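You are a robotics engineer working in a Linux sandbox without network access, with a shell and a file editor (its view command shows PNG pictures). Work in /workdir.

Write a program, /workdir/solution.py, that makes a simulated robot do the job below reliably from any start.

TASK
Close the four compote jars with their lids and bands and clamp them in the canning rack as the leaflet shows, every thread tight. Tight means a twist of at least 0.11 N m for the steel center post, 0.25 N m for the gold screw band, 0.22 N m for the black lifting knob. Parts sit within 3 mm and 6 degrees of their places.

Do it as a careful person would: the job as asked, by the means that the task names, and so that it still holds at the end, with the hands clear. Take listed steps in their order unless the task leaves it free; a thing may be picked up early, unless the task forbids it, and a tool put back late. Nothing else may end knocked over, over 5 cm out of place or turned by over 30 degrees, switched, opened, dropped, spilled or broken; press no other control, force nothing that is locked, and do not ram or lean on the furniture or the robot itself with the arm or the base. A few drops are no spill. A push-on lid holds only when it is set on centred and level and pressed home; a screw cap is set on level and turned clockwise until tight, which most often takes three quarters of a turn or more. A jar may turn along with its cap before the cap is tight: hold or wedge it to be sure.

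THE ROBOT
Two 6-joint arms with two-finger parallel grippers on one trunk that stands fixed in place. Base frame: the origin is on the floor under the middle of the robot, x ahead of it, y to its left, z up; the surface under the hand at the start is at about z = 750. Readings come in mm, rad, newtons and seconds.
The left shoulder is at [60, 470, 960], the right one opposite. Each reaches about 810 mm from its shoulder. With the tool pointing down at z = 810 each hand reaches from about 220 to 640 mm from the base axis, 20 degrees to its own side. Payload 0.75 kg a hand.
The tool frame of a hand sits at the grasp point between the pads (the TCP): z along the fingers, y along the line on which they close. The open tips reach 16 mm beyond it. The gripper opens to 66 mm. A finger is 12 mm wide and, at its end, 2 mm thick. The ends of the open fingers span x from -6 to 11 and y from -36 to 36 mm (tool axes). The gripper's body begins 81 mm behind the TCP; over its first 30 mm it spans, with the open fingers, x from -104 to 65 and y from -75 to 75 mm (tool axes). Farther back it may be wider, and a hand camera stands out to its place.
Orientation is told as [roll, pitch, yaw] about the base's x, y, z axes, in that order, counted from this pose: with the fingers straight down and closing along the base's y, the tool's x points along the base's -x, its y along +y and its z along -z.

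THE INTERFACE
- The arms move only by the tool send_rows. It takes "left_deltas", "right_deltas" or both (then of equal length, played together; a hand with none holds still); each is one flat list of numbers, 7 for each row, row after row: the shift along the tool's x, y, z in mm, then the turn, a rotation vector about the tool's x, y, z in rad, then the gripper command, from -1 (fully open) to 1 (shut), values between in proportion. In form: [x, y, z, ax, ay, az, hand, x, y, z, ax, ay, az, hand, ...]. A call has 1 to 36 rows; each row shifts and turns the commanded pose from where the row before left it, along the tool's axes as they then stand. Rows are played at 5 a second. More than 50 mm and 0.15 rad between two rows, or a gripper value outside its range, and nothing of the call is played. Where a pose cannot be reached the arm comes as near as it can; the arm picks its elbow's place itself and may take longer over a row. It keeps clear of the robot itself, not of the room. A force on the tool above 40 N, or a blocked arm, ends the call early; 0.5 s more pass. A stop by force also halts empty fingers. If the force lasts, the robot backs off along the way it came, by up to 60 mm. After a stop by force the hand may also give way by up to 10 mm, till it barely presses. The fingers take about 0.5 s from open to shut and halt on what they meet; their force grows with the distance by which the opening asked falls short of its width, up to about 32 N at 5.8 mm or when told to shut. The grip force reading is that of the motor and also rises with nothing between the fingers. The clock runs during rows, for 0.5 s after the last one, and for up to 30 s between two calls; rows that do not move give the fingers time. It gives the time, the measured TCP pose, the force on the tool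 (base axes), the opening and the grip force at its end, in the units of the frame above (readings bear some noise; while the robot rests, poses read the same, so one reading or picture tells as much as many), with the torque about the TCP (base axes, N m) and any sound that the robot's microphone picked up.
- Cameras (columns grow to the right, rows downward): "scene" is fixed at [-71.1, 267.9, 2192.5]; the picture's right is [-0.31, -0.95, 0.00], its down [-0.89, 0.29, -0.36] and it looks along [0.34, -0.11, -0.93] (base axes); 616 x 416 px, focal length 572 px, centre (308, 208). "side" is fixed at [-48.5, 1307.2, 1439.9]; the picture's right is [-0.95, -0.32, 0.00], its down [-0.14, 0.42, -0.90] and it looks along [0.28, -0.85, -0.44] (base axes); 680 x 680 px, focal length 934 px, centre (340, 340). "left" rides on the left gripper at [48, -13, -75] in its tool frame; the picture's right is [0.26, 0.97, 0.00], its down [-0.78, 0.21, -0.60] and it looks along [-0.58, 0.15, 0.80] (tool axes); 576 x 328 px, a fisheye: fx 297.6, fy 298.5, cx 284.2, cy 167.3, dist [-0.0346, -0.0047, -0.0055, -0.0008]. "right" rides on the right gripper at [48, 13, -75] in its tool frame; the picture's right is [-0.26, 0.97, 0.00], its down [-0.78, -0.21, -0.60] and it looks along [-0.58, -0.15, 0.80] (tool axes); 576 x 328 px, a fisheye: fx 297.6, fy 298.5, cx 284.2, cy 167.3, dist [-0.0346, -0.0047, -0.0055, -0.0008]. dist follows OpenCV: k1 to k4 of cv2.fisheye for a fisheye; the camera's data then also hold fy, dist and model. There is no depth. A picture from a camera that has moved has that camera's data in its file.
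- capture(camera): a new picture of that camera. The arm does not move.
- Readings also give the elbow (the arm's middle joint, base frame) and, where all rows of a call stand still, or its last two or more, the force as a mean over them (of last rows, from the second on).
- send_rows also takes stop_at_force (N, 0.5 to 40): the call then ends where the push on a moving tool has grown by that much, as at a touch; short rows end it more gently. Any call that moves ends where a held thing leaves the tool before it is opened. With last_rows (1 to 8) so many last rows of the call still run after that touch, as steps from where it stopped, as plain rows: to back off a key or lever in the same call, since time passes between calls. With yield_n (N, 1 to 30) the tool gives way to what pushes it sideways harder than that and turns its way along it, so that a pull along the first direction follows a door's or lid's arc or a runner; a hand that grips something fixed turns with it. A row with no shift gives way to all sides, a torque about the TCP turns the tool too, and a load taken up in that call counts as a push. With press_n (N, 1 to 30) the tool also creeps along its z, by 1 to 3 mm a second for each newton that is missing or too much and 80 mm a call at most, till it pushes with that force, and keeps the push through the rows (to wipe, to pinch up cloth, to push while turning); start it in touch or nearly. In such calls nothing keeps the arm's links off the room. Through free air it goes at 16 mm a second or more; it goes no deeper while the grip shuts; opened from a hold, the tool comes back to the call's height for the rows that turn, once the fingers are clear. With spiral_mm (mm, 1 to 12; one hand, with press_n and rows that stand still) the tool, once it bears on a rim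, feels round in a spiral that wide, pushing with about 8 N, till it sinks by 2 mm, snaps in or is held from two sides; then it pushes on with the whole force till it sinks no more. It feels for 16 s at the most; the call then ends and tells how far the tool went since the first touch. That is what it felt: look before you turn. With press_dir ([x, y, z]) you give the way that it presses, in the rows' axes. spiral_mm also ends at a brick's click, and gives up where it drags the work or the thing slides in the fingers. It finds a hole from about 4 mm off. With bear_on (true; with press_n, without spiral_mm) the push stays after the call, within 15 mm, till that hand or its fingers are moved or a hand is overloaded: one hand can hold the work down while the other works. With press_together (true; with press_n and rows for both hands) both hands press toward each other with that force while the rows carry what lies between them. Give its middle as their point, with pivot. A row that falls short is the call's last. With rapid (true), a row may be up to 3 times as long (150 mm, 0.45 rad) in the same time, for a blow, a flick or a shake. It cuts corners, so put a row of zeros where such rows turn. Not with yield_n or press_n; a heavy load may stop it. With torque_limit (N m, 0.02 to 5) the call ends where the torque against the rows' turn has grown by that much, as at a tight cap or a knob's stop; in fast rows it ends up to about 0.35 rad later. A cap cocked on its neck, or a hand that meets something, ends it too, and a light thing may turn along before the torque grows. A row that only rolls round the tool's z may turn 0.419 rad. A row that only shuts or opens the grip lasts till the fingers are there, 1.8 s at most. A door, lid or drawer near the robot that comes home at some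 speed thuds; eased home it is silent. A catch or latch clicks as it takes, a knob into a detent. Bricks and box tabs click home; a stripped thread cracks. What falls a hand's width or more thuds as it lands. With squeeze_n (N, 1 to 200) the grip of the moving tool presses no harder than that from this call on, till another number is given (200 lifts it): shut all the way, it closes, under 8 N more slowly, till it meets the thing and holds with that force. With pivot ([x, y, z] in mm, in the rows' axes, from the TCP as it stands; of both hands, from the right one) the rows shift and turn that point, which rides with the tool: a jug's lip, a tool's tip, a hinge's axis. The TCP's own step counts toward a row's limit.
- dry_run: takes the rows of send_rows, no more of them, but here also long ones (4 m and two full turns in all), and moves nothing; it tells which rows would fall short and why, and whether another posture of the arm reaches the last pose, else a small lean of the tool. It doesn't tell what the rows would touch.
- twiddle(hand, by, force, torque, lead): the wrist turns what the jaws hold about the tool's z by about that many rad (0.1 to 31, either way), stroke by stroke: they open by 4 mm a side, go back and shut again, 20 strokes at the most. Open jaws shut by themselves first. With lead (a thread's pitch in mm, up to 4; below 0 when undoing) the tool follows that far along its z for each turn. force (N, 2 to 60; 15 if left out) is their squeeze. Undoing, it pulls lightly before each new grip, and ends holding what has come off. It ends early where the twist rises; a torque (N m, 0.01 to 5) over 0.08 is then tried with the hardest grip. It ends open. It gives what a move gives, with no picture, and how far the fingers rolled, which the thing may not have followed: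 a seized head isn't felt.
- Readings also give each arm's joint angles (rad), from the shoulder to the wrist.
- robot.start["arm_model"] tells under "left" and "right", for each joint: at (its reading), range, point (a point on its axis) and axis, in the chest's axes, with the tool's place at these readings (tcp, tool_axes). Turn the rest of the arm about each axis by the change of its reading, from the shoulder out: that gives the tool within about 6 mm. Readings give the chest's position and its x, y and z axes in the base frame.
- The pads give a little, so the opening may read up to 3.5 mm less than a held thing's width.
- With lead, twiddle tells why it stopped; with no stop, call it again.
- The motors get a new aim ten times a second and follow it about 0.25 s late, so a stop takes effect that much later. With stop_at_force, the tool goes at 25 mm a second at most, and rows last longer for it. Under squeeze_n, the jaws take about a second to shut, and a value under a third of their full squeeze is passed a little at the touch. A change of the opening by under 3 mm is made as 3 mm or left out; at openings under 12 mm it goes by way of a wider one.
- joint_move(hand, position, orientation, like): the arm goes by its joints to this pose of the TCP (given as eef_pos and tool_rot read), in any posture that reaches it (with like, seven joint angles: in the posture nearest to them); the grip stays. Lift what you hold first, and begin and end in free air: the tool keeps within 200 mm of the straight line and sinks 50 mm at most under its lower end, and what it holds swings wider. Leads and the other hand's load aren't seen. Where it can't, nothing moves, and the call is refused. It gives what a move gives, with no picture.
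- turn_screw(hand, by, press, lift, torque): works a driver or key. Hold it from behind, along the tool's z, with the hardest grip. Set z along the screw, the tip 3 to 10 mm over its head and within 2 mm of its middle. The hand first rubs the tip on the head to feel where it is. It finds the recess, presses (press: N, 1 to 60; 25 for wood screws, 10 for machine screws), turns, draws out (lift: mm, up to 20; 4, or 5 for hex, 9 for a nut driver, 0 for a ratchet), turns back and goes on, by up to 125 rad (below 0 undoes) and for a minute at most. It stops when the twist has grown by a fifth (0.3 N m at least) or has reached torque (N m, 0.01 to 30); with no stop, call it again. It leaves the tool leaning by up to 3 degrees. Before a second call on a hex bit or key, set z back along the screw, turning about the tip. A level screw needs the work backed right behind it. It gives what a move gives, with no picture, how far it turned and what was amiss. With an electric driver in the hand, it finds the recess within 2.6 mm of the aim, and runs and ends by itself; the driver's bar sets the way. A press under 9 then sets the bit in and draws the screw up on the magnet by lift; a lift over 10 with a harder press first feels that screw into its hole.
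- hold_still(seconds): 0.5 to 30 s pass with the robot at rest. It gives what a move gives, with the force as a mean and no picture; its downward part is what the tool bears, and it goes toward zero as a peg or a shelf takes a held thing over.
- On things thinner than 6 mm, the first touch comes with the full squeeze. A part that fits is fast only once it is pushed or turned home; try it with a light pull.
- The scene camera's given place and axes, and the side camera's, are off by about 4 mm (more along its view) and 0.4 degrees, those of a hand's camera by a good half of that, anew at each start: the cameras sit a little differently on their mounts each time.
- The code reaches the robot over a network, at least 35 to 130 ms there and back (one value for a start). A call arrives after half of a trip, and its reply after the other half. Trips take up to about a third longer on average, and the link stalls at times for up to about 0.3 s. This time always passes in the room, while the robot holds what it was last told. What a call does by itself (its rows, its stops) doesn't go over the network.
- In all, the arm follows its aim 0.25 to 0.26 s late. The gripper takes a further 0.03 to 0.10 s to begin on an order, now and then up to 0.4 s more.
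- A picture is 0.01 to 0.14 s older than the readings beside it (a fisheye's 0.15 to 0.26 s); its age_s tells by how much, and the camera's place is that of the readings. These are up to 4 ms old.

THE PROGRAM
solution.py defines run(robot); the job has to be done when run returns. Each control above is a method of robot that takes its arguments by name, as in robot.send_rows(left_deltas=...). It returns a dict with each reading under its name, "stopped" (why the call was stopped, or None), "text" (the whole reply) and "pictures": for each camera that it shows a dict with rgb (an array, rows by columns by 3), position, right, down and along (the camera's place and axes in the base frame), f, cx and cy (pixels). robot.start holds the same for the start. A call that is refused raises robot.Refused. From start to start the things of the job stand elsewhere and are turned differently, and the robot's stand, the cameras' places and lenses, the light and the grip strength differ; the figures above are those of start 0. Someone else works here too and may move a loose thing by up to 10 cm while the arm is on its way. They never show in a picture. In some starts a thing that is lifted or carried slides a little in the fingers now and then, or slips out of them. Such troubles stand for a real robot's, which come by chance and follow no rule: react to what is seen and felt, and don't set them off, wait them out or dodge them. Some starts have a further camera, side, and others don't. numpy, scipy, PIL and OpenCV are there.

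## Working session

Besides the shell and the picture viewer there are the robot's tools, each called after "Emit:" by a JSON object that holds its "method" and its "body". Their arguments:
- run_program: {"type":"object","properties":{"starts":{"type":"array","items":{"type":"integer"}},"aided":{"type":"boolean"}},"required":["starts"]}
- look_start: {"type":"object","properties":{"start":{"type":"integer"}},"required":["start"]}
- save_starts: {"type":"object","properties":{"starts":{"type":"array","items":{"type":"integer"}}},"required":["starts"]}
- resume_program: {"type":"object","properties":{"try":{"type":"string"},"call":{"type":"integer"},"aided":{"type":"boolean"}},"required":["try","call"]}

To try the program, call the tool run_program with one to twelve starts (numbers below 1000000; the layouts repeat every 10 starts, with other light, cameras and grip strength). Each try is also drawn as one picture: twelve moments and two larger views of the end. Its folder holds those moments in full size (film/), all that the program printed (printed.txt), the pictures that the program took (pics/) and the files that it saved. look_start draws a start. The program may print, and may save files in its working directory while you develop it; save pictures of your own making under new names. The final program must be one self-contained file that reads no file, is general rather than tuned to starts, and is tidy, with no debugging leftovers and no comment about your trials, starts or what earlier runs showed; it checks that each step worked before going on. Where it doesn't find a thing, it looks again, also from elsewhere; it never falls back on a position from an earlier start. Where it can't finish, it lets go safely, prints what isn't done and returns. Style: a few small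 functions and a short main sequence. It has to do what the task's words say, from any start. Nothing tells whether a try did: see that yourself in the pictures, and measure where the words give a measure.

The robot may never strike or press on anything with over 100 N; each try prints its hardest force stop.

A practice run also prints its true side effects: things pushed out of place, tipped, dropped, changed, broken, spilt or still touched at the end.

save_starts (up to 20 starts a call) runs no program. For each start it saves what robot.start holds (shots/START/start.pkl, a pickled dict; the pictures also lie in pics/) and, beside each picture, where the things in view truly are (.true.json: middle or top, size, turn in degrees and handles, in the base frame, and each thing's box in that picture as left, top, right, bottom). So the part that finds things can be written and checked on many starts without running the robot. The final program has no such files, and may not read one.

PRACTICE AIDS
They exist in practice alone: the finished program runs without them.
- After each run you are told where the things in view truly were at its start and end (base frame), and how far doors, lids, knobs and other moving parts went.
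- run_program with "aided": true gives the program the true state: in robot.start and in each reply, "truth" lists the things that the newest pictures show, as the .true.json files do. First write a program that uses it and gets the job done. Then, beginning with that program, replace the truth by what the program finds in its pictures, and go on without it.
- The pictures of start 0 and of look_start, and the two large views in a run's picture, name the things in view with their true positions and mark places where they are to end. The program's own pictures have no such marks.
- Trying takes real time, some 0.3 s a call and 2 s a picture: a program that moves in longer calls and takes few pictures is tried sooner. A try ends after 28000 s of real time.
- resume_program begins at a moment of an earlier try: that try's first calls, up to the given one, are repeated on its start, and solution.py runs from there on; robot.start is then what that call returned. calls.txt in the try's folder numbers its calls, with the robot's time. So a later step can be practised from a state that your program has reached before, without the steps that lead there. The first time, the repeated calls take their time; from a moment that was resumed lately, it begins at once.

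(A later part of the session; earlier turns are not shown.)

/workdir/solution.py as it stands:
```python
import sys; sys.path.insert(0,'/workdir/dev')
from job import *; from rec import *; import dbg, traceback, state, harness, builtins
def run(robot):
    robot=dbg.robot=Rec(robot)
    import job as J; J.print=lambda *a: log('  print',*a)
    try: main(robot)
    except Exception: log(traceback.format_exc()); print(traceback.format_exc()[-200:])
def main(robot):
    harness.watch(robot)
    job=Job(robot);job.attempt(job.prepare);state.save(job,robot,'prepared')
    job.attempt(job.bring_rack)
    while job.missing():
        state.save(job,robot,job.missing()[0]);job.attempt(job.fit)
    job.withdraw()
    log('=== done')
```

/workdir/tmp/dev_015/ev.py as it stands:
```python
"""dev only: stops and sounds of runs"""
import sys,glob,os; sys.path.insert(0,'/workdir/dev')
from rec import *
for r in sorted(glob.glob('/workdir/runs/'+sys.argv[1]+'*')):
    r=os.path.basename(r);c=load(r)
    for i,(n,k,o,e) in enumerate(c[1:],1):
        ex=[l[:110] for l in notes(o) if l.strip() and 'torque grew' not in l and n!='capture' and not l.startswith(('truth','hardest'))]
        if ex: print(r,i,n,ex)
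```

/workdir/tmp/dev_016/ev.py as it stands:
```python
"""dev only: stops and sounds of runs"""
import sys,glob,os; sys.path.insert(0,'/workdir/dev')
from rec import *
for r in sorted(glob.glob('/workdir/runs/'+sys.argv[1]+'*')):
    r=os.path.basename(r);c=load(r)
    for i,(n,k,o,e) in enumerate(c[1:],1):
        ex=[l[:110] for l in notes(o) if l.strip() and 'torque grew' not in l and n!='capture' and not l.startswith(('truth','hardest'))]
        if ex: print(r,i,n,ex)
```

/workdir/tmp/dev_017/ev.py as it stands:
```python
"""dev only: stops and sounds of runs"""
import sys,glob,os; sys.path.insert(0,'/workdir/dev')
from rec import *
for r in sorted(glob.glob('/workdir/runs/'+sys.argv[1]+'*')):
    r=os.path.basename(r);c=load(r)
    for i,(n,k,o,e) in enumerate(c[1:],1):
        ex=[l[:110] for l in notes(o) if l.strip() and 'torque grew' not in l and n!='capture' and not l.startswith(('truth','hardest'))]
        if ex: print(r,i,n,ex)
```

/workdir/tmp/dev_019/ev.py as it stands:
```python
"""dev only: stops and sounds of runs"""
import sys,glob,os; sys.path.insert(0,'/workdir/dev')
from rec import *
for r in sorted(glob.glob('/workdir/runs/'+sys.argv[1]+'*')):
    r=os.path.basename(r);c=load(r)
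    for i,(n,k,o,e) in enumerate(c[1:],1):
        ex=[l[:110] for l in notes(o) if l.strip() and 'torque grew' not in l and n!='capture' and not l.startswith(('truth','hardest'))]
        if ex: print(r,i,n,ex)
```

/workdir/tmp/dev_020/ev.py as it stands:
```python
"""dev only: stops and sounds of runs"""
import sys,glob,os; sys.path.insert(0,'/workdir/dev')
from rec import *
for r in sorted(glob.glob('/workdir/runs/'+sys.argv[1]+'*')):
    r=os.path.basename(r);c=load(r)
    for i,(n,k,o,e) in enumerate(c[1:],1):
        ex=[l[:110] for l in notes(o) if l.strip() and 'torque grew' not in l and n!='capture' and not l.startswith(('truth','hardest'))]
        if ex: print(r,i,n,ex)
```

Emit:
{"method": "run_program", "body": {"starts": [100,101,102,103,104,105,106,107,108,109], "aided": true}}

```text
start 100: the program ran to its end; ended at 2139 s after 1295 calls; force stops 0; side effects: none; picture: runs/020_start100/film.png
truly, at the start (base frame, mm): apple compote jar middle [665.0, 163.0, 775.0], turned -96.0 degrees; glass jar lid middle [439.0, -73.0, 769.0], turned 128.0 degrees; blueberry compote jar middle [374.0, 544.0, 793.0], turned -70.0 degrees; glass jar lid middle [260.0, 181.0, 765.0], turned -81.0 degrees; apple compote jar middle [414.0, 300.0, 793.0], turned 28.0 degrees; glass jar lid middle [284.0, -42.0, 769.0], turned 140.0 degrees; blueberry compote jar middle [326.0, 285.0, 793.0], turned 56.0 degrees; glass jar lid middle [284.0, -254.0, 769.0], turned 3.0 degrees; hold-down plate middle [570.0, 380.0, 769.0], turned 67.0 degrees; red collar middle [279.0, 16.0, 768.0], turned 108.0 degrees; steel center post middle [328.0, 70.0, 810.0], turned -90.0 degrees; gold screw band middle [511.0, -141.0, 772.0], turned 88.0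 degrees; gold screw band middle [542.0, -250.0, 772.0], turned -64.0 degrees; gold screw band middle [364.0, -15.0, 772.0], turned -99.0 degrees; gold screw band middle [341.0, -180.0, 772.0], turned 64.0 degrees; black lifting knob middle [572.0, -124.0, 774.0], turned 73.0 degrees
truly, at the end (base frame, mm): apple compote jar middle [460.0, 84.0, 798.0], turned -92.0 degrees; glass jar lid middle [406.0, 135.0, 830.0], turned 174.0 degrees; blueberry compote jar middle [406.0, 136.0, 798.0], turned -122.0 degrees; glass jar lid middle [512.0, 138.0, 830.0], turned -47.0 degrees; apple compote jar middle [458.0, 190.0, 798.0], turned -92.0 degrees; glass jar lid middle [458.0, 190.0, 830.0], turned 169.0 degrees; blueberry compote jar middle [512.0, 138.0, 798.0], turned -62.0 degrees; glass jar lid middle [460.0, 84.0, 830.0], turned 55.0 degrees; hold-down plate middle [458.0, 137.0, 850.0], turned 92.0 degrees; red collar middle [458.0, 137.0, 864.0], turned 148.0 degrees; steel center post middle [459.0, 137.0, 830.0], turned 31.0 degrees; gold screw band middle [406.0, 136.0, 829.0], turned 89.0 degrees; gold screw band middle [460.0, 84.0, 829.0], turned -92.0 degrees; gold screw band middle [512.0, 138.0, 829.0], turned -92.0 degrees; gold screw band middle [458.0, 190.0, 829.0], turned -1.0 degrees; black lifting knob middle [459.0, 137.0, 883.0], turned 128.0 degrees

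start 101: the program ran to its end; ended at 2403 s after 1415 calls; force stops 0; side effects: none; picture: runs/020_start101/film.png
truly, at the start (base frame, mm): apple compote jar middle [282.0, 340.0, 793.0], turned 81.0 degrees; glass jar lid middle [260.0, 118.0, 765.0], turned -123.0 degrees; blueberry compote jar middle [297.0, 263.0, 793.0], turned 95.0 degrees; glass jar lid middle [296.0, -159.0, 769.0], turned -87.0 degrees; apple compote jar middle [291.0, 468.0, 793.0], turned 3.0 degrees; glass jar lid middle [542.0, -189.0, 769.0], turned -26.0 degrees; blueberry compote jar middle [540.0, 270.0, 793.0], turned -104.0 degrees; glass jar lid middle [502.0, -273.0, 769.0], turned 74.0 degrees; hold-down plate middle [521.0, 460.0, 769.0], turned -139.0 degrees; red collar middle [525.0, 12.0, 768.0], turned -18.0 degrees; steel center post middle [328.0, 70.0, 810.0], turned -90.0 degrees; gold screw band middle [421.0, -92.0, 772.0], turned -105.0 degrees; gold screw band middle [283.0, -304.0, 768.0], turned 0.0 degrees; gold screw band middle [418.0, -176.0, 772.0], turned -90.0 degrees; gold screw band middle [363.0, -271.0, 772.0], turned 25.0 degrees; black lifting knob middle [427.0, -6.0, 774.0], turned 0.0 degrees
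truly, at the end (base frame, mm): apple compote jar middle [458.0, 84.0, 798.0], turned 147.0 degrees; glass jar lid middle [512.0, 137.0, 830.0], turned -99.0 degrees; blueberry compote jar middle [511.0, 137.0, 798.0], turned -3.0 degrees; glass jar lid middle [459.0, 191.0, 830.0], turned -57.0 degrees; apple compote jar middle [459.0, 190.0, 798.0], turned -33.0 degrees; glass jar lid middle [406.0, 137.0, 830.0], turned 24.0 degrees; blueberry compote jar middle [406.0, 138.0, 798.0], turned -63.0 degrees; glass jar lid middle [459.0, 85.0, 830.0], turned -123.0 degrees; hold-down plate middle [458.0, 137.0, 850.0], turned -180.0 degrees; red collar middle [458.0, 137.0, 864.0], turned -44.0 degrees; steel center post middle [459.0, 137.0, 830.0], turned 31.0 degrees; gold screw band middle [511.0, 137.0, 829.0], turned -88.0 degrees; gold screw band middle [458.0, 84.0, 829.0], turned -80.0 degrees; gold screw band middle [459.0, 190.0, 829.0], turned -130.0 degrees; gold screw band middle [406.0, 138.0, 829.0], turned 99.0 degrees; black lifting knob middle [459.0, 137.0, 883.0], turned 122.0 degrees

start 102: the program ran to its end; ended at 2143 s after 1245 calls; force stops 0; side effects: none; picture: runs/020_start102/film.png
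truly, at the start (base frame, mm): apple compote jar middle [470.0, 295.0, 793.0], turned -84.0 degrees; glass jar lid middle [335.0, -253.0, 769.0], turned -20.0 degrees; blueberry compote jar middle [340.0, -62.0, 793.0], turned -115.0 degrees; glass jar lid middle [478.0, -250.0, 769.0], turned 145.0 degrees; apple compote jar middle [357.0, 267.0, 793.0], turned -68.0 degrees; glass jar lid middle [310.0, -366.0, 765.0], turned -1.0 degrees; blueberry compote jar middle [483.0, 42.0, 793.0], turned -164.0 degrees; glass jar lid middle [352.0, -491.0, 769.0], turned -148.0 degrees; hold-down plate middle [646.0, 172.0, 769.0], turned 4.0 degrees; red collar middle [397.0, -266.0, 768.0], turned -168.0 degrees; steel center post middle [378.0, -180.0, 810.0], turned -90.0 degrees; gold screw band middle [564.0, -409.0, 772.0], turned 40.0 degrees; gold screw band middle [564.0, -500.0, 772.0], turned 19.0 degrees; gold screw band middle [419.0, -399.0, 772.0], turned 114.0 degrees; gold screw band middle [468.0, -504.0, 772.0], turned -90.0 degrees; black lifting knob middle [566.0, -328.0, 774.0], turned -148.0 degrees
truly, at the end (base frame, mm): apple compote jar middle [476.0, -225.0, 798.0], turned -91.0 degrees; glass jar lid middle [422.0, -173.0, 830.0], turned -67.0 degrees; blueberry compote jar middle [528.0, -170.0, 798.0], turned -1.0 degrees; glass jar lid middle [476.0, -225.0, 830.0], turned 143.0 degrees; apple compote jar middle [473.0, -119.0, 798.0], turned -151.0 degrees; glass jar lid middle [527.0, -171.0, 830.0], turned -3.0 degrees; blueberry compote jar middle [422.0, -173.0, 798.0], turned 119.0 degrees; glass jar lid middle [473.0, -119.0, 830.0], turned -179.0 degrees; hold-down plate middle [475.0, -171.0, 850.0], turned -88.0 degrees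; red collar middle [475.0, -172.0, 864.0], turned 164.0 degrees; steel center post middle [475.0, -172.0, 830.0], turned 31.0 degrees; gold screw band middle [476.0, -225.0, 829.0], turned 80.0 degrees; gold screw band middle [422.0, -173.0, 829.0], turned -25.0 degrees; gold screw band middle [528.0, -170.0, 829.0], turned 48.0 degrees; gold screw band middle [473.0, -119.0, 829.0], turned -48.0 degrees; black lifting knob middle [475.0, -172.0, 883.0], turned -95.0 degrees

start 103: the program ran to its end; ended at 2738 s after 1648 calls; force stops 0; side effects: none; picture: runs/020_start103/film.png
truly, at the start (base frame, mm): apple compote jar middle [481.0, 287.0, 793.0], turned 119.0 degrees; glass jar lid middle [270.0, 73.0, 769.0], turned 132.0 degrees; blueberry compote jar middle [322.0, 252.0, 793.0], turned 99.0 degrees; glass jar lid middle [381.0, -39.0, 769.0], turned -1.0 degrees; apple compote jar middle [371.0, 517.0, 793.0], turned -88.0 degrees; glass jar lid middle [331.0, -150.0, 769.0], turned 95.0 degrees; blueberry compote jar middle [655.0, 251.0, 781.0], turned 97.0 degrees; glass jar lid middle [342.0, -269.0, 769.0], turned 108.0 degrees; hold-down plate middle [549.0, 453.0, 769.0], turned -57.0 degrees; red collar middle [258.0, 136.0, 762.0], turned 63.0 degrees; steel center post middle [328.0, 70.0, 810.0], turned -90.0 degrees; gold screw band middle [272.0, -4.0, 772.0], turned -96.0 degrees; gold screw band middle [457.0, -48.0, 772.0], turned -122.0 degrees; gold screw band middle [417.0, -134.0, 772.0], turned 107.0 degrees; gold screw band middle [519.0, -271.0, 772.0], turned 15.0 degrees; black lifting knob middle [582.0, -154.0, 774.0], turned -62.0 degrees
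truly, at the end (base frame, mm): apple compote jar middle [462.0, 82.0, 798.0], turned -153.0 degrees; glass jar lid middle [515.0, 135.0, 830.0], turned -163.0 degrees; blueberry compote jar middle [516.0, 135.0, 798.0], turned -3.0 degrees; glass jar lid middle [463.0, 188.0, 830.0], turned 19.0 degrees; apple compote jar middle [463.0, 188.0, 798.0], turned -153.0 degrees; glass jar lid middle [410.0, 135.0, 830.0], turned 123.0 degrees; blueberry compote jar middle [410.0, 135.0, 798.0], turned 117.0 degrees; glass jar lid middle [462.0, 82.0, 830.0], turned -21.0 degrees; hold-down plate middle [463.0, 135.0, 850.0], turned -89.0 degrees; red collar middle [463.0, 135.0, 864.0], turned 150.0 degrees; steel center post middle [463.0, 135.0, 830.0], turned 30.0 degrees; gold screw band middle [516.0, 135.0, 829.0], turned -90.0 degrees; gold screw band middle [463.0, 188.0, 829.0], turned 141.0 degrees; gold screw band middle [410.0, 135.0, 829.0], turned 160.0 degrees; gold screw band middle [462.0, 82.0, 829.0], turned -66.0 degrees; black lifting knob middle [463.0, 135.0, 883.0], turned -58.0 degrees

start 104: the program ran to its end; ended at 2157 s after 1314 calls; force stops 0; side effects: none; picture: runs/020_start104/film.png
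truly, at the start (base frame, mm): apple compote jar middle [488.0, 130.0, 793.0], turned -80.0 degrees; glass jar lid middle [307.0, -27.0, 764.0], turned 20.0 degrees; blueberry compote jar middle [428.0, 214.0, 793.0], turned -157.0 degrees; glass jar lid middle [461.0, -179.0, 769.0], turned 103.0 degrees; apple compote jar middle [333.0, 369.0, 793.0], turned -119.0 degrees; glass jar lid middle [347.0, -405.0, 769.0], turned 11.0 degrees; blueberry compote jar middle [377.0, 107.0, 793.0], turned -130.0 degrees; glass jar lid middle [309.0, -195.0, 765.0], turned 171.0 degrees; hold-down plate middle [549.0, 342.0, 769.0], turned 90.0 degrees; red collar middle [308.0, -105.0, 762.0], turned -155.0 degrees; steel center post middle [378.0, -80.0, 810.0], turned -90.0 degrees; gold screw band middle [547.0, -388.0, 772.0], turned 146.0 degrees; gold screw band middle [452.0, -274.0, 772.0], turned 17.0 degrees; gold screw band middle [455.0, -354.0, 772.0], turned 1.0 degrees; gold screw band middle [544.0, -257.0, 772.0], turned 161.0 degrees; black lifting knob middle [611.0, -285.0, 774.0], turned 5.0 degrees
truly, at the end (base frame, mm): apple compote jar middle [461.0, -105.0, 798.0], turned 151.0 degrees; glass jar lid middle [468.0, -211.0, 830.0], turned 89.0 degrees; blueberry compote jar middle [412.0, -162.0, 798.0], turned 121.0 degrees; glass jar lid middle [461.0, -105.0, 830.0], turned 45.0 degrees; apple compote jar middle [468.0, -211.0, 798.0], turned 151.0 degrees; glass jar lid middle [517.0, -154.0, 830.0], turned -6.0 degrees; blueberry compote jar middle [517.0, -154.0, 798.0], turned 1.0 degrees; glass jar lid middle [412.0, -162.0, 830.0], turned -117.0 degrees; hold-down plate middle [465.0, -158.0, 850.0], turned -86.0 degrees; red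 collar middle [465.0, -158.0, 864.0], turned 9.0 degrees; steel center post middle [464.0, -158.0, 830.0], turned 33.0 degrees; gold screw band middle [412.0, -162.0, 829.0], turned 82.0 degrees; gold screw band middle [461.0, -105.0, 829.0], turned 15.0 degrees; gold screw band middle [517.0, -154.0, 829.0], turned -59.0 degrees; gold screw band middle [468.0, -211.0, 829.0], turned -144.0 degrees; black lifting knob middle [464.0, -158.0, 883.0], turned 106.0 degrees

start 105: the program ran to its end; ended at 2354 s after 1332 calls; force stops 0; side effects: none; picture: runs/020_start105/film.png
truly, at the start (base frame, mm): apple compote jar middle [597.0, 298.0, 793.0], turned -20.0 degrees; glass jar lid middle [259.0, 57.0, 765.0], turned 26.0 degrees; blueberry compote jar middle [428.0, 298.0, 793.0], turned 114.0 degrees; glass jar lid middle [260.0, 171.0, 765.0], turned -155.0 degrees; apple compote jar middle [326.0, 523.0, 793.0], turned 26.0 degrees; glass jar lid middle [545.0, -179.0, 769.0], turned 19.0 degrees; blueberry compote jar middle [294.0, 342.0, 793.0], turned 89.0 degrees; glass jar lid middle [323.0, -297.0, 765.0], turned 79.0 degrees; hold-down plate middle [499.0, 448.0, 769.0], turned -99.0 degrees; red collar middle [370.0, -38.0, 768.0], turned -124.0 degrees; steel center post middle [328.0, 70.0, 810.0], turned -90.0 degrees; gold screw band middle [456.0, 0.0, 772.0], turned -102.0 degrees; gold screw band middle [260.0, -100.0, 770.0], turned -1.0 degrees; gold screw band middle [514.0, -265.0, 772.0], turned 159.0 degrees; gold screw band middle [451.0, -157.0, 772.0], turned -171.0 degrees; black lifting knob middle [272.0, -32.0, 774.0], turned -137.0 degrees
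truly, at the end (base frame, mm): apple compote jar middle [465.0, 80.0, 798.0], turned 149.0 degrees; glass jar lid middle [462.0, 186.0, 830.0], turned 88.0 degrees; blueberry compote jar middle [411.0, 132.0, 798.0], turned 179.0 degrees; glass jar lid middle [516.0, 134.0, 830.0], turned -94.0 degrees; apple compote jar middle [462.0, 186.0, 798.0], turned -31.0 degrees; glass jar lid middle [411.0, 131.0, 830.0], turned 116.0 degrees; blueberry compote jar middle [517.0, 134.0, 798.0], turned -61.0 degrees; glass jar lid middle [465.0, 80.0, 830.0], turned -155.0 degrees; hold-down plate middle [464.0, 133.0, 850.0], turned -88.0 degrees; red collar middle [464.0, 133.0, 864.0], turned -64.0 degrees; steel center post middle [464.0, 133.0, 830.0], turned 32.0 degrees; gold screw band middle [462.0, 186.0, 829.0], turned -152.0 degrees; gold screw band middle [517.0, 134.0, 829.0], turned -12.0 degrees; gold screw band middle [465.0, 80.0, 829.0], turned 106.0 degrees; gold screw band middle [411.0, 132.0, 829.0], turned -114.0 degrees; black lifting knob middle [464.0, 133.0, 883.0], turned -109.0 degrees

start 106: the program ran to its end; ended at 2476 s after 1421 calls; force stops 0; side effects: none; picture: runs/020_start106/film.png
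truly, at the start (base frame, mm): apple compote jar middle [329.0, 104.0, 793.0], turned 117.0 degrees; glass jar lid middle [358.0, -362.0, 769.0], turned 23.0 degrees; blueberry compote jar middle [352.0, 316.0, 793.0], turned -66.0 degrees; glass jar lid middle [432.0, -189.0, 769.0], turned 165.0 degrees; apple compote jar middle [331.0, 416.0, 793.0], turned 149.0 degrees; glass jar lid middle [321.0, -189.0, 769.0], turned -91.0 degrees; blueberry compote jar middle [365.0, 231.0, 793.0], turned -164.0 degrees; glass jar lid middle [609.0, -308.0, 769.0], turned -102.0 degrees; hold-down plate middle [545.0, 254.0, 769.0], turned 113.0 degrees; red collar middle [359.0, -299.0, 768.0], turned -112.0 degrees; steel center post middle [378.0, -30.0, 810.0], turned -90.0 degrees; gold screw band middle [623.0, -98.0, 772.0], turned -96.0 degrees; gold screw band middle [564.0, -375.0, 772.0], turned 90.0 degrees; gold screw band middle [480.0, -405.0, 768.0], turned 104.0 degrees; gold screw band middle [559.0, -212.0, 772.0], turned -100.0 degrees; black lifting knob middle [536.0, -298.0, 774.0], turned 31.0 degrees
truly, at the end (base frame, mm): apple compote jar middle [440.0, 50.0, 798.0], turned -95.0 degrees; glass jar lid middle [389.0, 105.0, 830.0], turned -163.0 degrees; blueberry compote jar middle [390.0, 105.0, 798.0], turned -66.0 degrees; glass jar lid middle [445.0, 155.0, 830.0], turned 152.0 degrees; apple compote jar middle [445.0, 155.0, 798.0], turned 85.0 degrees; glass jar lid middle [496.0, 100.0, 830.0], turned 32.0 degrees; blueberry compote jar middle [495.0, 100.0, 798.0], turned 54.0 degrees; glass jar lid middle [440.0, 49.0, 830.0], turned -65.0 degrees; hold-down plate middle [442.0, 103.0, 850.0], turned 177.0 degrees; red collar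 middle [442.0, 103.0, 864.0], turned -110.0 degrees; steel center post middle [442.0, 102.0, 830.0], turned 27.0 degrees; gold screw band middle [495.0, 100.0, 829.0], turned -51.0 degrees; gold screw band middle [440.0, 50.0, 829.0], turned 153.0 degrees; gold screw band middle [390.0, 105.0, 829.0], turned 44.0 degrees; gold screw band middle [445.0, 155.0, 829.0], turned -156.0 degrees; black lifting knob middle [442.0, 102.0, 883.0], turned -167.0 degrees

start 107: the program ran to its end; ended at 2045 s after 1265 calls; force stops 0; side effects: none; picture: runs/020_start107/film.png
truly, at the start (base frame, mm): apple compote jar middle [319.0, -196.0, 793.0], turned -178.0 degrees; glass jar lid middle [440.0, 12.0, 769.0], turned 124.0 degrees; blueberry compote jar middle [410.0, 129.0, 793.0], turned -113.0 degrees; glass jar lid middle [360.0, -94.0, 769.0], turned 159.0 degrees; apple compote jar middle [320.0, 143.0, 793.0], turned -37.0 degrees; glass jar lid middle [536.0, -492.0, 769.0], turned 4.0 degrees; blueberry compote jar middle [492.0, 220.0, 793.0], turned -157.0 degrees; glass jar lid middle [350.0, -505.0, 769.0], turned 108.0 degrees; hold-down plate middle [651.0, 171.0, 769.0], turned -54.0 degrees; red collar middle [525.0, -347.0, 768.0], turned 13.0 degrees; steel center post middle [378.0, -180.0, 810.0], turned -90.0 degrees; gold screw band middle [508.0, -279.0, 772.0], turned 163.0 degrees; gold screw band middle [313.0, -312.0, 771.0], turned -89.0 degrees; gold screw band middle [592.0, -428.0, 772.0], turned -88.0 degrees; gold screw band middle [466.0, -458.0, 772.0], turned -176.0 degrees; black lifting knob middle [580.0, -331.0, 774.0], turned 60.0 degrees
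truly, at the end (base frame, mm): apple compote jar middle [464.0, -113.0, 798.0], turned 90.0 degrees; glass jar lid middle [468.0, -219.0, 830.0], turned 27.0 degrees; blueberry compote jar middle [519.0, -164.0, 798.0], turned -60.0 degrees; glass jar lid middle [413.0, -168.0, 830.0], turned 113.0 degrees; apple compote jar middle [468.0, -219.0, 798.0], turned -30.0 degrees; glass jar lid middle [464.0, -113.0, 830.0], turned -25.0 degrees; blueberry compote jar middle [413.0, -168.0, 798.0], turned 180.0 degrees; glass jar lid middle [519.0, -164.0, 830.0], turned 101.0 degrees; hold-down plate middle [465.0, -166.0, 850.0], turned -178.0 degrees; red collar middle [466.0, -167.0, 864.0], turned 0.0 degrees; steel center post middle [466.0, -166.0, 830.0], turned 131.0 degrees; gold screw band middle [413.0, -168.0, 829.0], turned 91.0 degrees; gold screw band middle [519.0, -164.0, 829.0], turned -151.0 degrees; gold screw band middle [468.0, -219.0, 829.0], turned -55.0 degrees; gold screw band middle [464.0, -113.0, 829.0], turned -137.0 degrees; black lifting knob middle [466.0, -166.0, 883.0], turned 119.0 degrees

start 108: the program ran to its end; ended at 2399 s after 1398 calls; force stops 0; side effects: none; picture: runs/020_start108/film.png
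truly, at the start (base frame, mm): apple compote jar middle [653.0, 405.0, 793.0], turned -156.0 degrees; glass jar lid middle [312.0, -198.0, 766.0], turned -98.0 degrees; blueberry compote jar middle [526.0, 528.0, 793.0], turned -6.0 degrees; glass jar lid middle [595.0, -86.0, 769.0], turned -179.0 degrees; apple compote jar middle [347.0, 202.0, 793.0], turned 36.0 degrees; glass jar lid middle [626.0, 35.0, 769.0], turned -156.0 degrees; blueberry compote jar middle [367.0, 391.0, 793.0], turned -142.0 degrees; glass jar lid middle [325.0, -107.0, 769.0], turned -164.0 degrees; hold-down plate middle [381.0, 598.0, 769.0], turned 87.0 degrees; red collar middle [466.0, 332.0, 768.0], turned -144.0 degrees; steel center post middle [378.0, 120.0, 810.0], turned -90.0 degrees; gold screw band middle [470.0, 10.0, 772.0], turned 9.0 degrees; gold screw band middle [338.0, 50.0, 772.0], turned 96.0 degrees; gold screw band middle [414.0, -138.0, 772.0], turned 82.0 degrees; gold screw band middle [516.0, -200.0, 772.0], turned 104.0 degrees; black lifting knob middle [588.0, -178.0, 774.0], turned -61.0 degrees
truly, at the end (base frame, mm): apple compote jar middle [491.0, 148.0, 798.0], turned 86.0 degrees; glass jar lid middle [493.0, 254.0, 830.0], turned 58.0 degrees; blueberry compote jar middle [439.0, 202.0, 798.0], turned -3.0 degrees; glass jar lid middle [491.0, 149.0, 830.0], turned -169.0 degrees; apple compote jar middle [493.0, 254.0, 798.0], turned 26.0 degrees; glass jar lid middle [438.0, 202.0, 830.0], turned -23.0 degrees; blueberry compote jar middle [545.0, 200.0, 798.0], turned 56.0 degrees; glass jar lid middle [545.0, 201.0, 830.0], turned 58.0 degrees; hold-down plate middle [492.0, 201.0, 850.0], turned 89.0 degrees; red collar middle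 [491.0, 201.0, 864.0], turned -131.0 degrees; steel center post middle [492.0, 201.0, 830.0], turned 29.0 degrees; gold screw band middle [493.0, 254.0, 829.0], turned -89.0 degrees; gold screw band middle [545.0, 200.0, 829.0], turned 106.0 degrees; gold screw band middle [439.0, 202.0, 829.0], turned 120.0 degrees; gold screw band middle [491.0, 148.0, 829.0], turned 13.0 degrees; black lifting knob middle [492.0, 201.0, 883.0], turned 39.0 degrees

start 109: the program ran to its end; ended at 2584 s after 1526 calls; force stops 0; side effects: none; picture: runs/020_start109/film.png
truly, at the start (base frame, mm): apple compote jar middle [464.0, 112.0, 793.0], turned -64.0 degrees; glass jar lid middle [310.0, -344.0, 765.0], turned 51.0 degrees; blueberry compote jar middle [350.0, 240.0, 793.0], turned -84.0 degrees; glass jar lid middle [309.0, -52.0, 764.0], turned 122.0 degrees; apple compote jar middle [595.0, 117.0, 793.0], turned 44.0 degrees; glass jar lid middle [623.0, -330.0, 769.0], turned -36.0 degrees; blueberry compote jar middle [369.0, 334.0, 793.0], turned 113.0 degrees; glass jar lid middle [346.0, -226.0, 769.0], turned 91.0 degrees; hold-down plate middle [593.0, 344.0, 769.0], turned 139.0 degrees; red collar middle [568.0, -144.0, 768.0], turned 114.0 degrees; steel center post middle [378.0, -80.0, 810.0], turned -90.0 degrees; gold screw band middle [468.0, -170.0, 772.0], turned -90.0 degrees; gold screw band middle [427.0, -280.0, 772.0], turned -124.0 degrees; gold screw band middle [574.0, -232.0, 772.0], turned -161.0 degrees; gold screw band middle [324.0, -448.0, 767.0], turned 93.0 degrees; black lifting knob middle [540.0, -453.0, 763.0], turned -95.0 degrees
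truly, at the end (base frame, mm): apple compote jar middle [460.0, -105.0, 798.0], turned 148.0 degrees; glass jar lid middle [514.0, -157.0, 830.0], turned 53.0 degrees; blueberry compote jar middle [514.0, -157.0, 798.0], turned -2.0 degrees; glass jar lid middle [408.0, -158.0, 830.0], turned -106.0 degrees; apple compote jar middle [463.0, -211.0, 798.0], turned -32.0 degrees; glass jar lid middle [463.0, -211.0, 830.0], turned -24.0 degrees; blueberry compote jar middle [409.0, -159.0, 798.0], turned 118.0 degrees; glass jar lid middle [461.0, -105.0, 830.0], turned 15.0 degrees; hold-down plate middle [461.0, -158.0, 850.0], turned 1.0 degrees; red collar middle [461.0, -158.0, 864.0], turned 77.0 degrees; steel center post middle [461.0, -158.0, 830.0], turned 31.0 degrees; gold screw band middle [409.0, -159.0, 829.0], turned -168.0 degrees; gold screw band middle [460.0, -105.0, 829.0], turned -114.0 degrees; gold screw band middle [463.0, -211.0, 829.0], turned -127.0 degrees; gold screw band middle [514.0, -157.0, 829.0], turned -35.0 degrees; black lifting knob middle [461.0, -158.0, 883.0], turned 39.0 degrees
```

```bash
cd /workdir; cp tmp/final.py solution.py; for s in 100 101 102 103 104 105 106 107 108 109; do echo "--$s $(tail -1 runs/020_start$s/log.txt)"; grep -h "!!!\|WRONG\|of which\|held back\|Traceback" runs/020_start$s/log.txt | grep -v "None TRUE" | cut -c1-120; done; python3 dev/ev.py 020 | cut -c1-150; awk '/=== fit post/{f=1} /=== fit jar/{f=0} f' runs/020_start107/log.txt | grep -v "survey\|travel\|FIND\|settled" | cut -c1-130
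```

```text
--100 [1295] === done t=3005
[205] !!! the jar has slipped out
[372] !!! the lid has slipped out
--101 [1415] === done t=3297
[1115] !!! something keeps the fingers from the knob
[1143] !!! something keeps the fingers from the knob
[1181] !!! something keeps the fingers from the knob
[1219] !!! something keeps the fingers from the knob
[1247] !!! something keeps the fingers from the knob
--102 [1245] === done t=3020
[958] !!! the plate has slipped out
--103 [1648] === done t=3609
[248]     held back [-13.1 -3.64 -24.0 0.02 -0.04 -0.01]
[248] !!! the arm was stopped on its way
[321] !!! the lid has slipped out
[530] !!! the lid has slipped out
[764] !!! the lid does not go onto its seat
[811] !!! the lid has slipped out
--104 [1314] === done t=3092
[198] !!! the jar has moved
--105 [1332] === done t=3236
[254] !!! the jar has slid in the fingers
[436] !!! the lid has slipped out
[635]     held back [-2.04 8.77 -25.0 -0.00 -0.01 0.01]
[635] !!! the arm was stopped on its way
--106 [1421] === done t=3331
[46] !!! the jar is not where it was seen
[258] !!! the jar has slipped out
--107 [1265] === done t=2857
[131]   of which apart 5.07
--108 [1398] === done t=3290
[304] !!! the jar has slid in the fingers
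[349] !!! the jar has slid in the fingers
[468] !!! the lid has slid in the fingers
[660] !!! the lid has moved
--109 [1526] === done t=3575
[396] !!! the jar is not where it was seen
[760] !!! the lid does not go onto its seat
[1365] !!! the knob has slid in the fingers
020_start100 205 send_rows ['stopped in row 12 (left hand): the held thing left the tool; the commanded pose is now the measured one']
020_start100 372 send_rows ['stopped in row 5 (left hand): the held thing left the tool; the commanded pose is now the measured one']
020_start102 958 send_rows ['stopped in row 8 (left hand): the held thing left the tool; the commanded pose is now the measured one']
020_start103 321 send_rows ['stopped in row 6 (left hand): the held thing left the tool; the commanded pose is now the measured one']
020_start103 530 send_rows ['stopped in row 19 (right hand): the held thing left the tool; the commanded pose is now the measured one']
020_start103 811 send_rows ['stopped in row 6 (left hand): the held thing left the tool; the commanded pose is now the measured one']
020_start105 436 send_rows ['stopped in row 9 (left hand): the held thing left the tool; the commanded pose is now the measured one']
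020_start106 258 send_rows ['stopped in row 13 (left hand): the held thing left the tool; the commanded pose is now the measured one']
[89] === fit post t=189
[93]   find post 1 [ 382. -182.  753.] t0 0.51 13;
[96]   again [1.11 -1.78 0.52] 0.44 64
[104]   gripped [0.16 0.43 -0.39] 17.40 [1.80 -0.81 50.4] [2.10 1.50 0.80]
[107]   held [-1.71 -0.23 1.05 -0.52 -0.17 -0.09] 0.48 49 at [3.15 -1.17 49.3] gap 17.40
[107]   rack [-0.30 -0.10 0.67 -0.07 0.03 -0.06] 0.98 145 at [479.0 -167.0 762.7] [-0.08 0.03 4.98]
[108]   lined up 0 True [-1.31 -2.67 14.2 -0.60 0.52 0.18]
[110]   held [-0.29 0.56 1.34 -0.60 -0.61 0.41] 0.47 47 at [3.67 -0.83 48.0] gap 17.40
[110]   rack [0.08 0.06 0.12 -0.03 0.04 0.03] 1.00 141 at [479.1 -166.9 762.8] [-0.11 0.06 5.01]
[122]   lined up 0 False [-0.01 0.20 11.8 0.13 0.10 -0.02]
[123]   enter [1.56 1.88 3.79 0.64 -0.52 -0.09] [-2.60 -1.50 -0.90]
[124]   press [1.92 2.29 2.93 0.71 -0.64 -0.11] [-1.90 -2.10 5.10]
[126]     roll 2.55 -0.01 p [468.0 -165.1 825.9] None
[128]   deck [0.33 -0.26 0.29 0.07 -0.23 0.06] 0.84 118
[129]   pull 4.88 [11.7 -4.10 -0.45 -0.29 -3.78 96.9] [1.90 2.60 -4.10]
[131]   deck [0.21 -0.42 0.10 -0.02 -0.20 0.11] 0.85 117
[131]   of which apart 5.07
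[135]   held [0.11 -0.06 0.70 -0.52 -0.48 0.10] 0.51 50 at [3.56 -0.81 47.3] gap 17.40
[135]   rack [0.08 -0.11 -0.06 0.02 -0.01 -0.03] 1.00 143 at [479.2 -167.0 762.7] [-0.09 0.05 4.99]
[136]   lined up 1 True [-0.56 -0.62 10.1 -0.08 -0.20 -0.20]
[137]   enter [0.26 -0.39 4.66 0.31 -0.44 0.03] [-0.70 -1.20 -1.50]
[138]   press [1.22 -0.06 2.42 0.53 -0.63 0.06] [-0.40 -0.10 3.10]
[139]   press [1.23 -0.14 2.34 0.52 -0.63 0.07] [1.80 1.10 4.70]
[141]     roll 2.56 -0.01 p [476.6 -167.8 828.4] None
[143]   deck [-1.94 -0.90 0.03 -0.04 -0.20 0.05] 0.83 112
[144]   pull 0.47 [6.05 -0.62 -1.50 0.45 -4.48 96.3] [3.80 3.40 -6.40]
[149]   rack [-6.42 -0.99 0.11 -0.06 -0.02 -2.24] 0.98 181 at [472.9 -168.5 762.8] [-0.15 0.03 2.74]
[149]   sighted post [-0.39 -0.23 0.47 -0.12 0.06 -1.69] 0.52 62
[152]   gripped [0.81 0.21 0.32] 17.40 [0.17 -0.04 50.3] [5.80 4.90 0.00]
[155]     roll 2.64 0.03 p [472.2 -169.5 831.4] None
[155]   stroke 0 False [0.94 0.88 -1.99 -0.23 0.06 152.5] 17.40 None
[160]   rack [-1.50 -1.22 -0.02 0.02 -0.03 0.06] 0.97 171 at [471.4 -169.8 762.8] [-0.13 0.00 2.80]
[160]   sighted post [-0.11 0.10 1.84 0.43 -0.04 1.31] 0.65 93
[162]   gripped [-0.29 0.73 -0.37] 17.40 [0.85 0.25 50.0] [3.80 2.00 0.00]
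[165]     roll 2.60 -0.01 p [471.2 -170.1 831.7] None
[165]   stroke 1 False [0.21 -0.19 -1.35 -0.38 0.26 154.5] 17.40 None
[170]   rack [-0.14 0.10 0.02 0.03 0.06 -0.29] 0.98 181 at [471.3 -169.7 762.8] [-0.11 0.06 2.51]
[170]   sighted post [0.06 0.38 1.11 0.53 -0.28 0.88] 0.67 97
[174]   gripped [0.40 0.14 1.29] 17.40 [-0.16 0.06 51.2] [-1.30 -1.70 1.80]
[177]     roll 2.56 0.07 p [471.1 -169.7 833.3] None
[177]   stroke 2 False [0.17 0.33 -0.96 0.19 -0.55 157.0] 17.40 None
[182]   rack [-0.41 -0.03 -0.21 -0.02 -0.05 -0.01] 0.97 186 at [470.9 -169.8 762.6] [-0.13 0.01 2.50]
[182]   sighted post [0.06 0.30 -0.26 0.48 -0.24 0.64] 0.62 89
[184]   gripped [-0.50 -0.61 -0.03] 17.40 [2.03 -0.47 49.7] [-4.10 -2.50 0.90]
[186]     roll 0.34 -0.20 p [472.2 -169.6 830.7] stopped in row 31 (right hand): the torque grew by the amount asked; the commande
[188]     roll 0.35 0.20 p [472.3 -169.7 830.6] None
[189]     roll 0.41 0.17 p [472.3 -169.8 830.5] None
[190]     roll 0.46 0.22 p [472.3 -169.8 830.5] None
[191]     roll 0.49 0.43 p [472.3 -169.9 830.5] None
[191]   stroke 3 True [0.41 0.91 -1.99 0.47 0.37 -83.6] 17.40 None
[196]   rack [-0.53 -0.41 -0.42 0.13 -0.05 0.02] 0.93 231 at [470.4 -170.2 762.2] [0.01 -0.04 2.52]
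[196]   sighted post [-0.07 0.04 0.23 -0.00 0.26 0.89] 0.74 106
```

```bash
cd /workdir; f(){ awk -v a=$2 -v b=$3 '{n=substr($1,2)+0} n>=a && n<=b' runs/$1/log.txt | cut -c1-130 | grep -v "survey\|print" ; }; f 020_start101 1085 1290 | grep -v "  find\|travel l.*710\|roll" | head -70
```

```text
[1085]   press [0.19 0.41 0.44 0.41 -0.18 0.11] [-1.60 1.70 7.50]
[1086]   press [0.34 0.30 0.24 0.37 -0.24 0.11] [1.20 -0.80 12.6]
[1091]   rack [0.20 -0.23 -0.12 -0.05 0.08 0.28] 0.74 86 at [463.6 137.1 761.7] [-0.02 0.07 0.93]
[1091]   sighted collar [-0.24 0.79 -0.02 0.07 0.02 -0.25] 0.94 48
[1091] === fit knob t=2490
[1095] travel right [427.8 -7.34 847.0] top 1020.64 err [1.21 3.77 -3.05] None
[1097]   FIND knob [431.  -5. 774.] t0 TRUE [427.0, -6.0, 774.0] t 0 
[1097] move aside knob right 0 [431.0 -4.68 774.5] to [362.8 0.38 762.0] tilt 0.05 new 0.00 tool [0.09 0.10 -0.99]
[1098] travel right [429.3 -6.52 816.8] top 843.73 err [5.45 -0.21 -13.9] None
[1100]   again [-0.48 -0.06 0.08] 0.54 57
[1102]     settled 2
[1115]     settled not
[1115] !!! something keeps the fingers from the knob
[1118] === fit knob t=2538
[1120] travel right [140.0 -710.0 1020.0] top 1020.00 err [-2.36 8.65 1.42] None
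[1123] travel right [427.8 -7.34 847.0] top 1021.42 err [0.89 4.60 -2.08] None
[1125]   FIND knob [431.  -5. 774.] t0 TRUE [427.0, -6.0, 774.0] t 0 
[1125] move aside knob right 0 [431.0 -4.70 774.4] to [362.1 -0.71 762.0] tilt 0.13 new 0.00 tool [-0.01 0.13 -0.99]
[1126] travel right [431.2 -7.17 816.7] top 844.80 err [2.92 -0.04 -17.5] None
[1128]   again [-0.47 0.08 0.05] 0.54 57
[1130]     settled 2
[1143]     settled not
[1143] !!! something keeps the fingers from the knob
[1146] === fit knob t=2600
[1148] travel right [140.0 -710.0 1020.0] top 1020.00 err [-2.30 11.7 0.75] None
[1151] travel right [427.8 -7.34 847.0] top 1020.75 err [1.59 2.56 1.13] None
[1153]   FIND knob [431.  -5. 774.] t0 TRUE [427.0, -6.0, 774.0] t 0 
[1153] move aside knob right 0 [431.0 -4.59 773.9] to [362.4 -0.59 762.0] tilt 0.07 new 0.00 tool [0.13 0.01 -0.99]
[1154] travel right [428.5 -4.72 816.2] top 847.84 err [3.71 3.17 -14.4] None
[1156]   again [-0.34 -0.16 0.87] 0.48 51
[1168]     settled not
[1181]     settled not
[1181] !!! something keeps the fingers from the knob
[1184] === fit knob t=2657
[1186] travel right [140.0 -710.0 1020.0] top 1020.00 err [-2.91 11.3 -0.80] None
[1189] travel right [427.8 -7.34 847.0] top 1019.20 err [2.30 2.97 -0.04] None
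[1191]   FIND knob [431.  -4. 774.] t0 TRUE [427.0, -6.0, 774.0] t 0 
[1191] move aside knob right 0 [431.2 -4.50 774.0] to [362.2 -0.64 762.0] tilt 0.12 new 0.00 tool [0.13 0.01 -0.99]
[1192] travel right [422.7 -4.96 816.2] top 846.78 err [5.08 6.79 4.33] None
[1194]   again [-0.59 -0.04 0.54] 0.61 61
[1206]     settled not
[1219]     settled not
[1219] !!! something keeps the fingers from the knob
[1222] === fit knob t=2717
[1224] travel right [140.0 -710.0 1020.0] top 1020.00 err [-3.25 9.35 -0.36] None
[1227] travel right [427.8 -7.34 847.0] top 1019.64 err [-0.21 4.77 2.02] None
[1229]   FIND knob [431.  -4. 775.] t0 TRUE [427.0, -6.0, 774.0] t 0 
[1229] move aside knob right 0 [430.8 -4.41 774.5] to [362.2 -0.64 762.0] tilt 0.16 new 0.00 tool [-0.01 0.13 -0.99]
[1230] travel right [431.3 -12.9 816.8] top 848.94 err [2.71 2.37 -15.1] None
[1232]   again [-0.59 -0.47 0.01] 0.51 51
[1234]     settled 2
[1247]     settled not
[1247] !!! something keeps the fingers from the knob
[1250] === fit knob t=2764
[1252] travel right [140.0 -710.0 1020.0] top 1020.00 err [-3.54 10.8 -0.87] None
[1255] travel right [427.8 -7.34 847.0] top 1019.13 err [0.56 4.57 -1.65] None
[1257]   FIND knob [431.  -5. 775.] t0 TRUE [427.0, -6.0, 774.0] t 0 
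[1257] move aside knob right 0 [431.1 -4.80 774.6] to [362.1 -0.70 762.0] tilt 0.14 new 0.00 tool [0.28 0.26 -0.92]
[1258] travel right [421.3 -13.7 814.9] top 845.26 err [5.58 3.07 -12.6] None
[1260]   again [-0.92 -0.23 -0.26] 0.51 54
[1261]     settled 1
[1271]     settled 9
[1272]   gripped [0.15 -0.20 0.94] 32.50 [7.74 -0.17 25.4] [1.00 -0.20 0.20]
[1273] travel right [360.4 -2.34 810.5] top 815.49 err [-1.43 -0.42 -2.84] None
[1275]   held [0.00 -0.36 -0.11 -0.40 0.39 -0.10] 0.50 40 at [7.79 -0.40 25.5] gap 32.50
[1276]     settled 1
[1277]   set down [-0.75 -0.12 -0.11] [-1.60 -1.90 4.60] axis [0.01 0.01 1.00]
[1282] travel right [140.0 -710.0 1020.0] top 1020.00 err [-3.30 12.0 -2.90] None
[1284] travel left [362.1 -0.70 847.0] top 1027.09 err [-2.31 -1.99 -2.80] None
[1286]   FIND knob [363.  -1. 774.] t0 TRUE [358.0, -2.0, 774.0] t 0 
```

```bash
cd /workdir; wc -l dev/*.py solution.py
```

```text
    17 dev/dbg.py
     8 dev/ev.py
     5 dev/fm.py
   248 dev/hand.py
    48 dev/harness.py
   555 dev/job.py
    32 dev/kin.py
    13 dev/main.py
    19 dev/mont.py
   264 dev/motion.py
   132 dev/motion_old.py
    25 dev/off.py
   102 dev/parts.py
    26 dev/rec.py
    23 dev/replay.py
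    24 dev/state.py
    91 dev/survey.py
    10 dev/tr.py
    20 dev/views.py
    63 dev/vis.py
   233 dev/vision.py
    90 dev/xlib.py
  1552 solution.py
  3600 total
```

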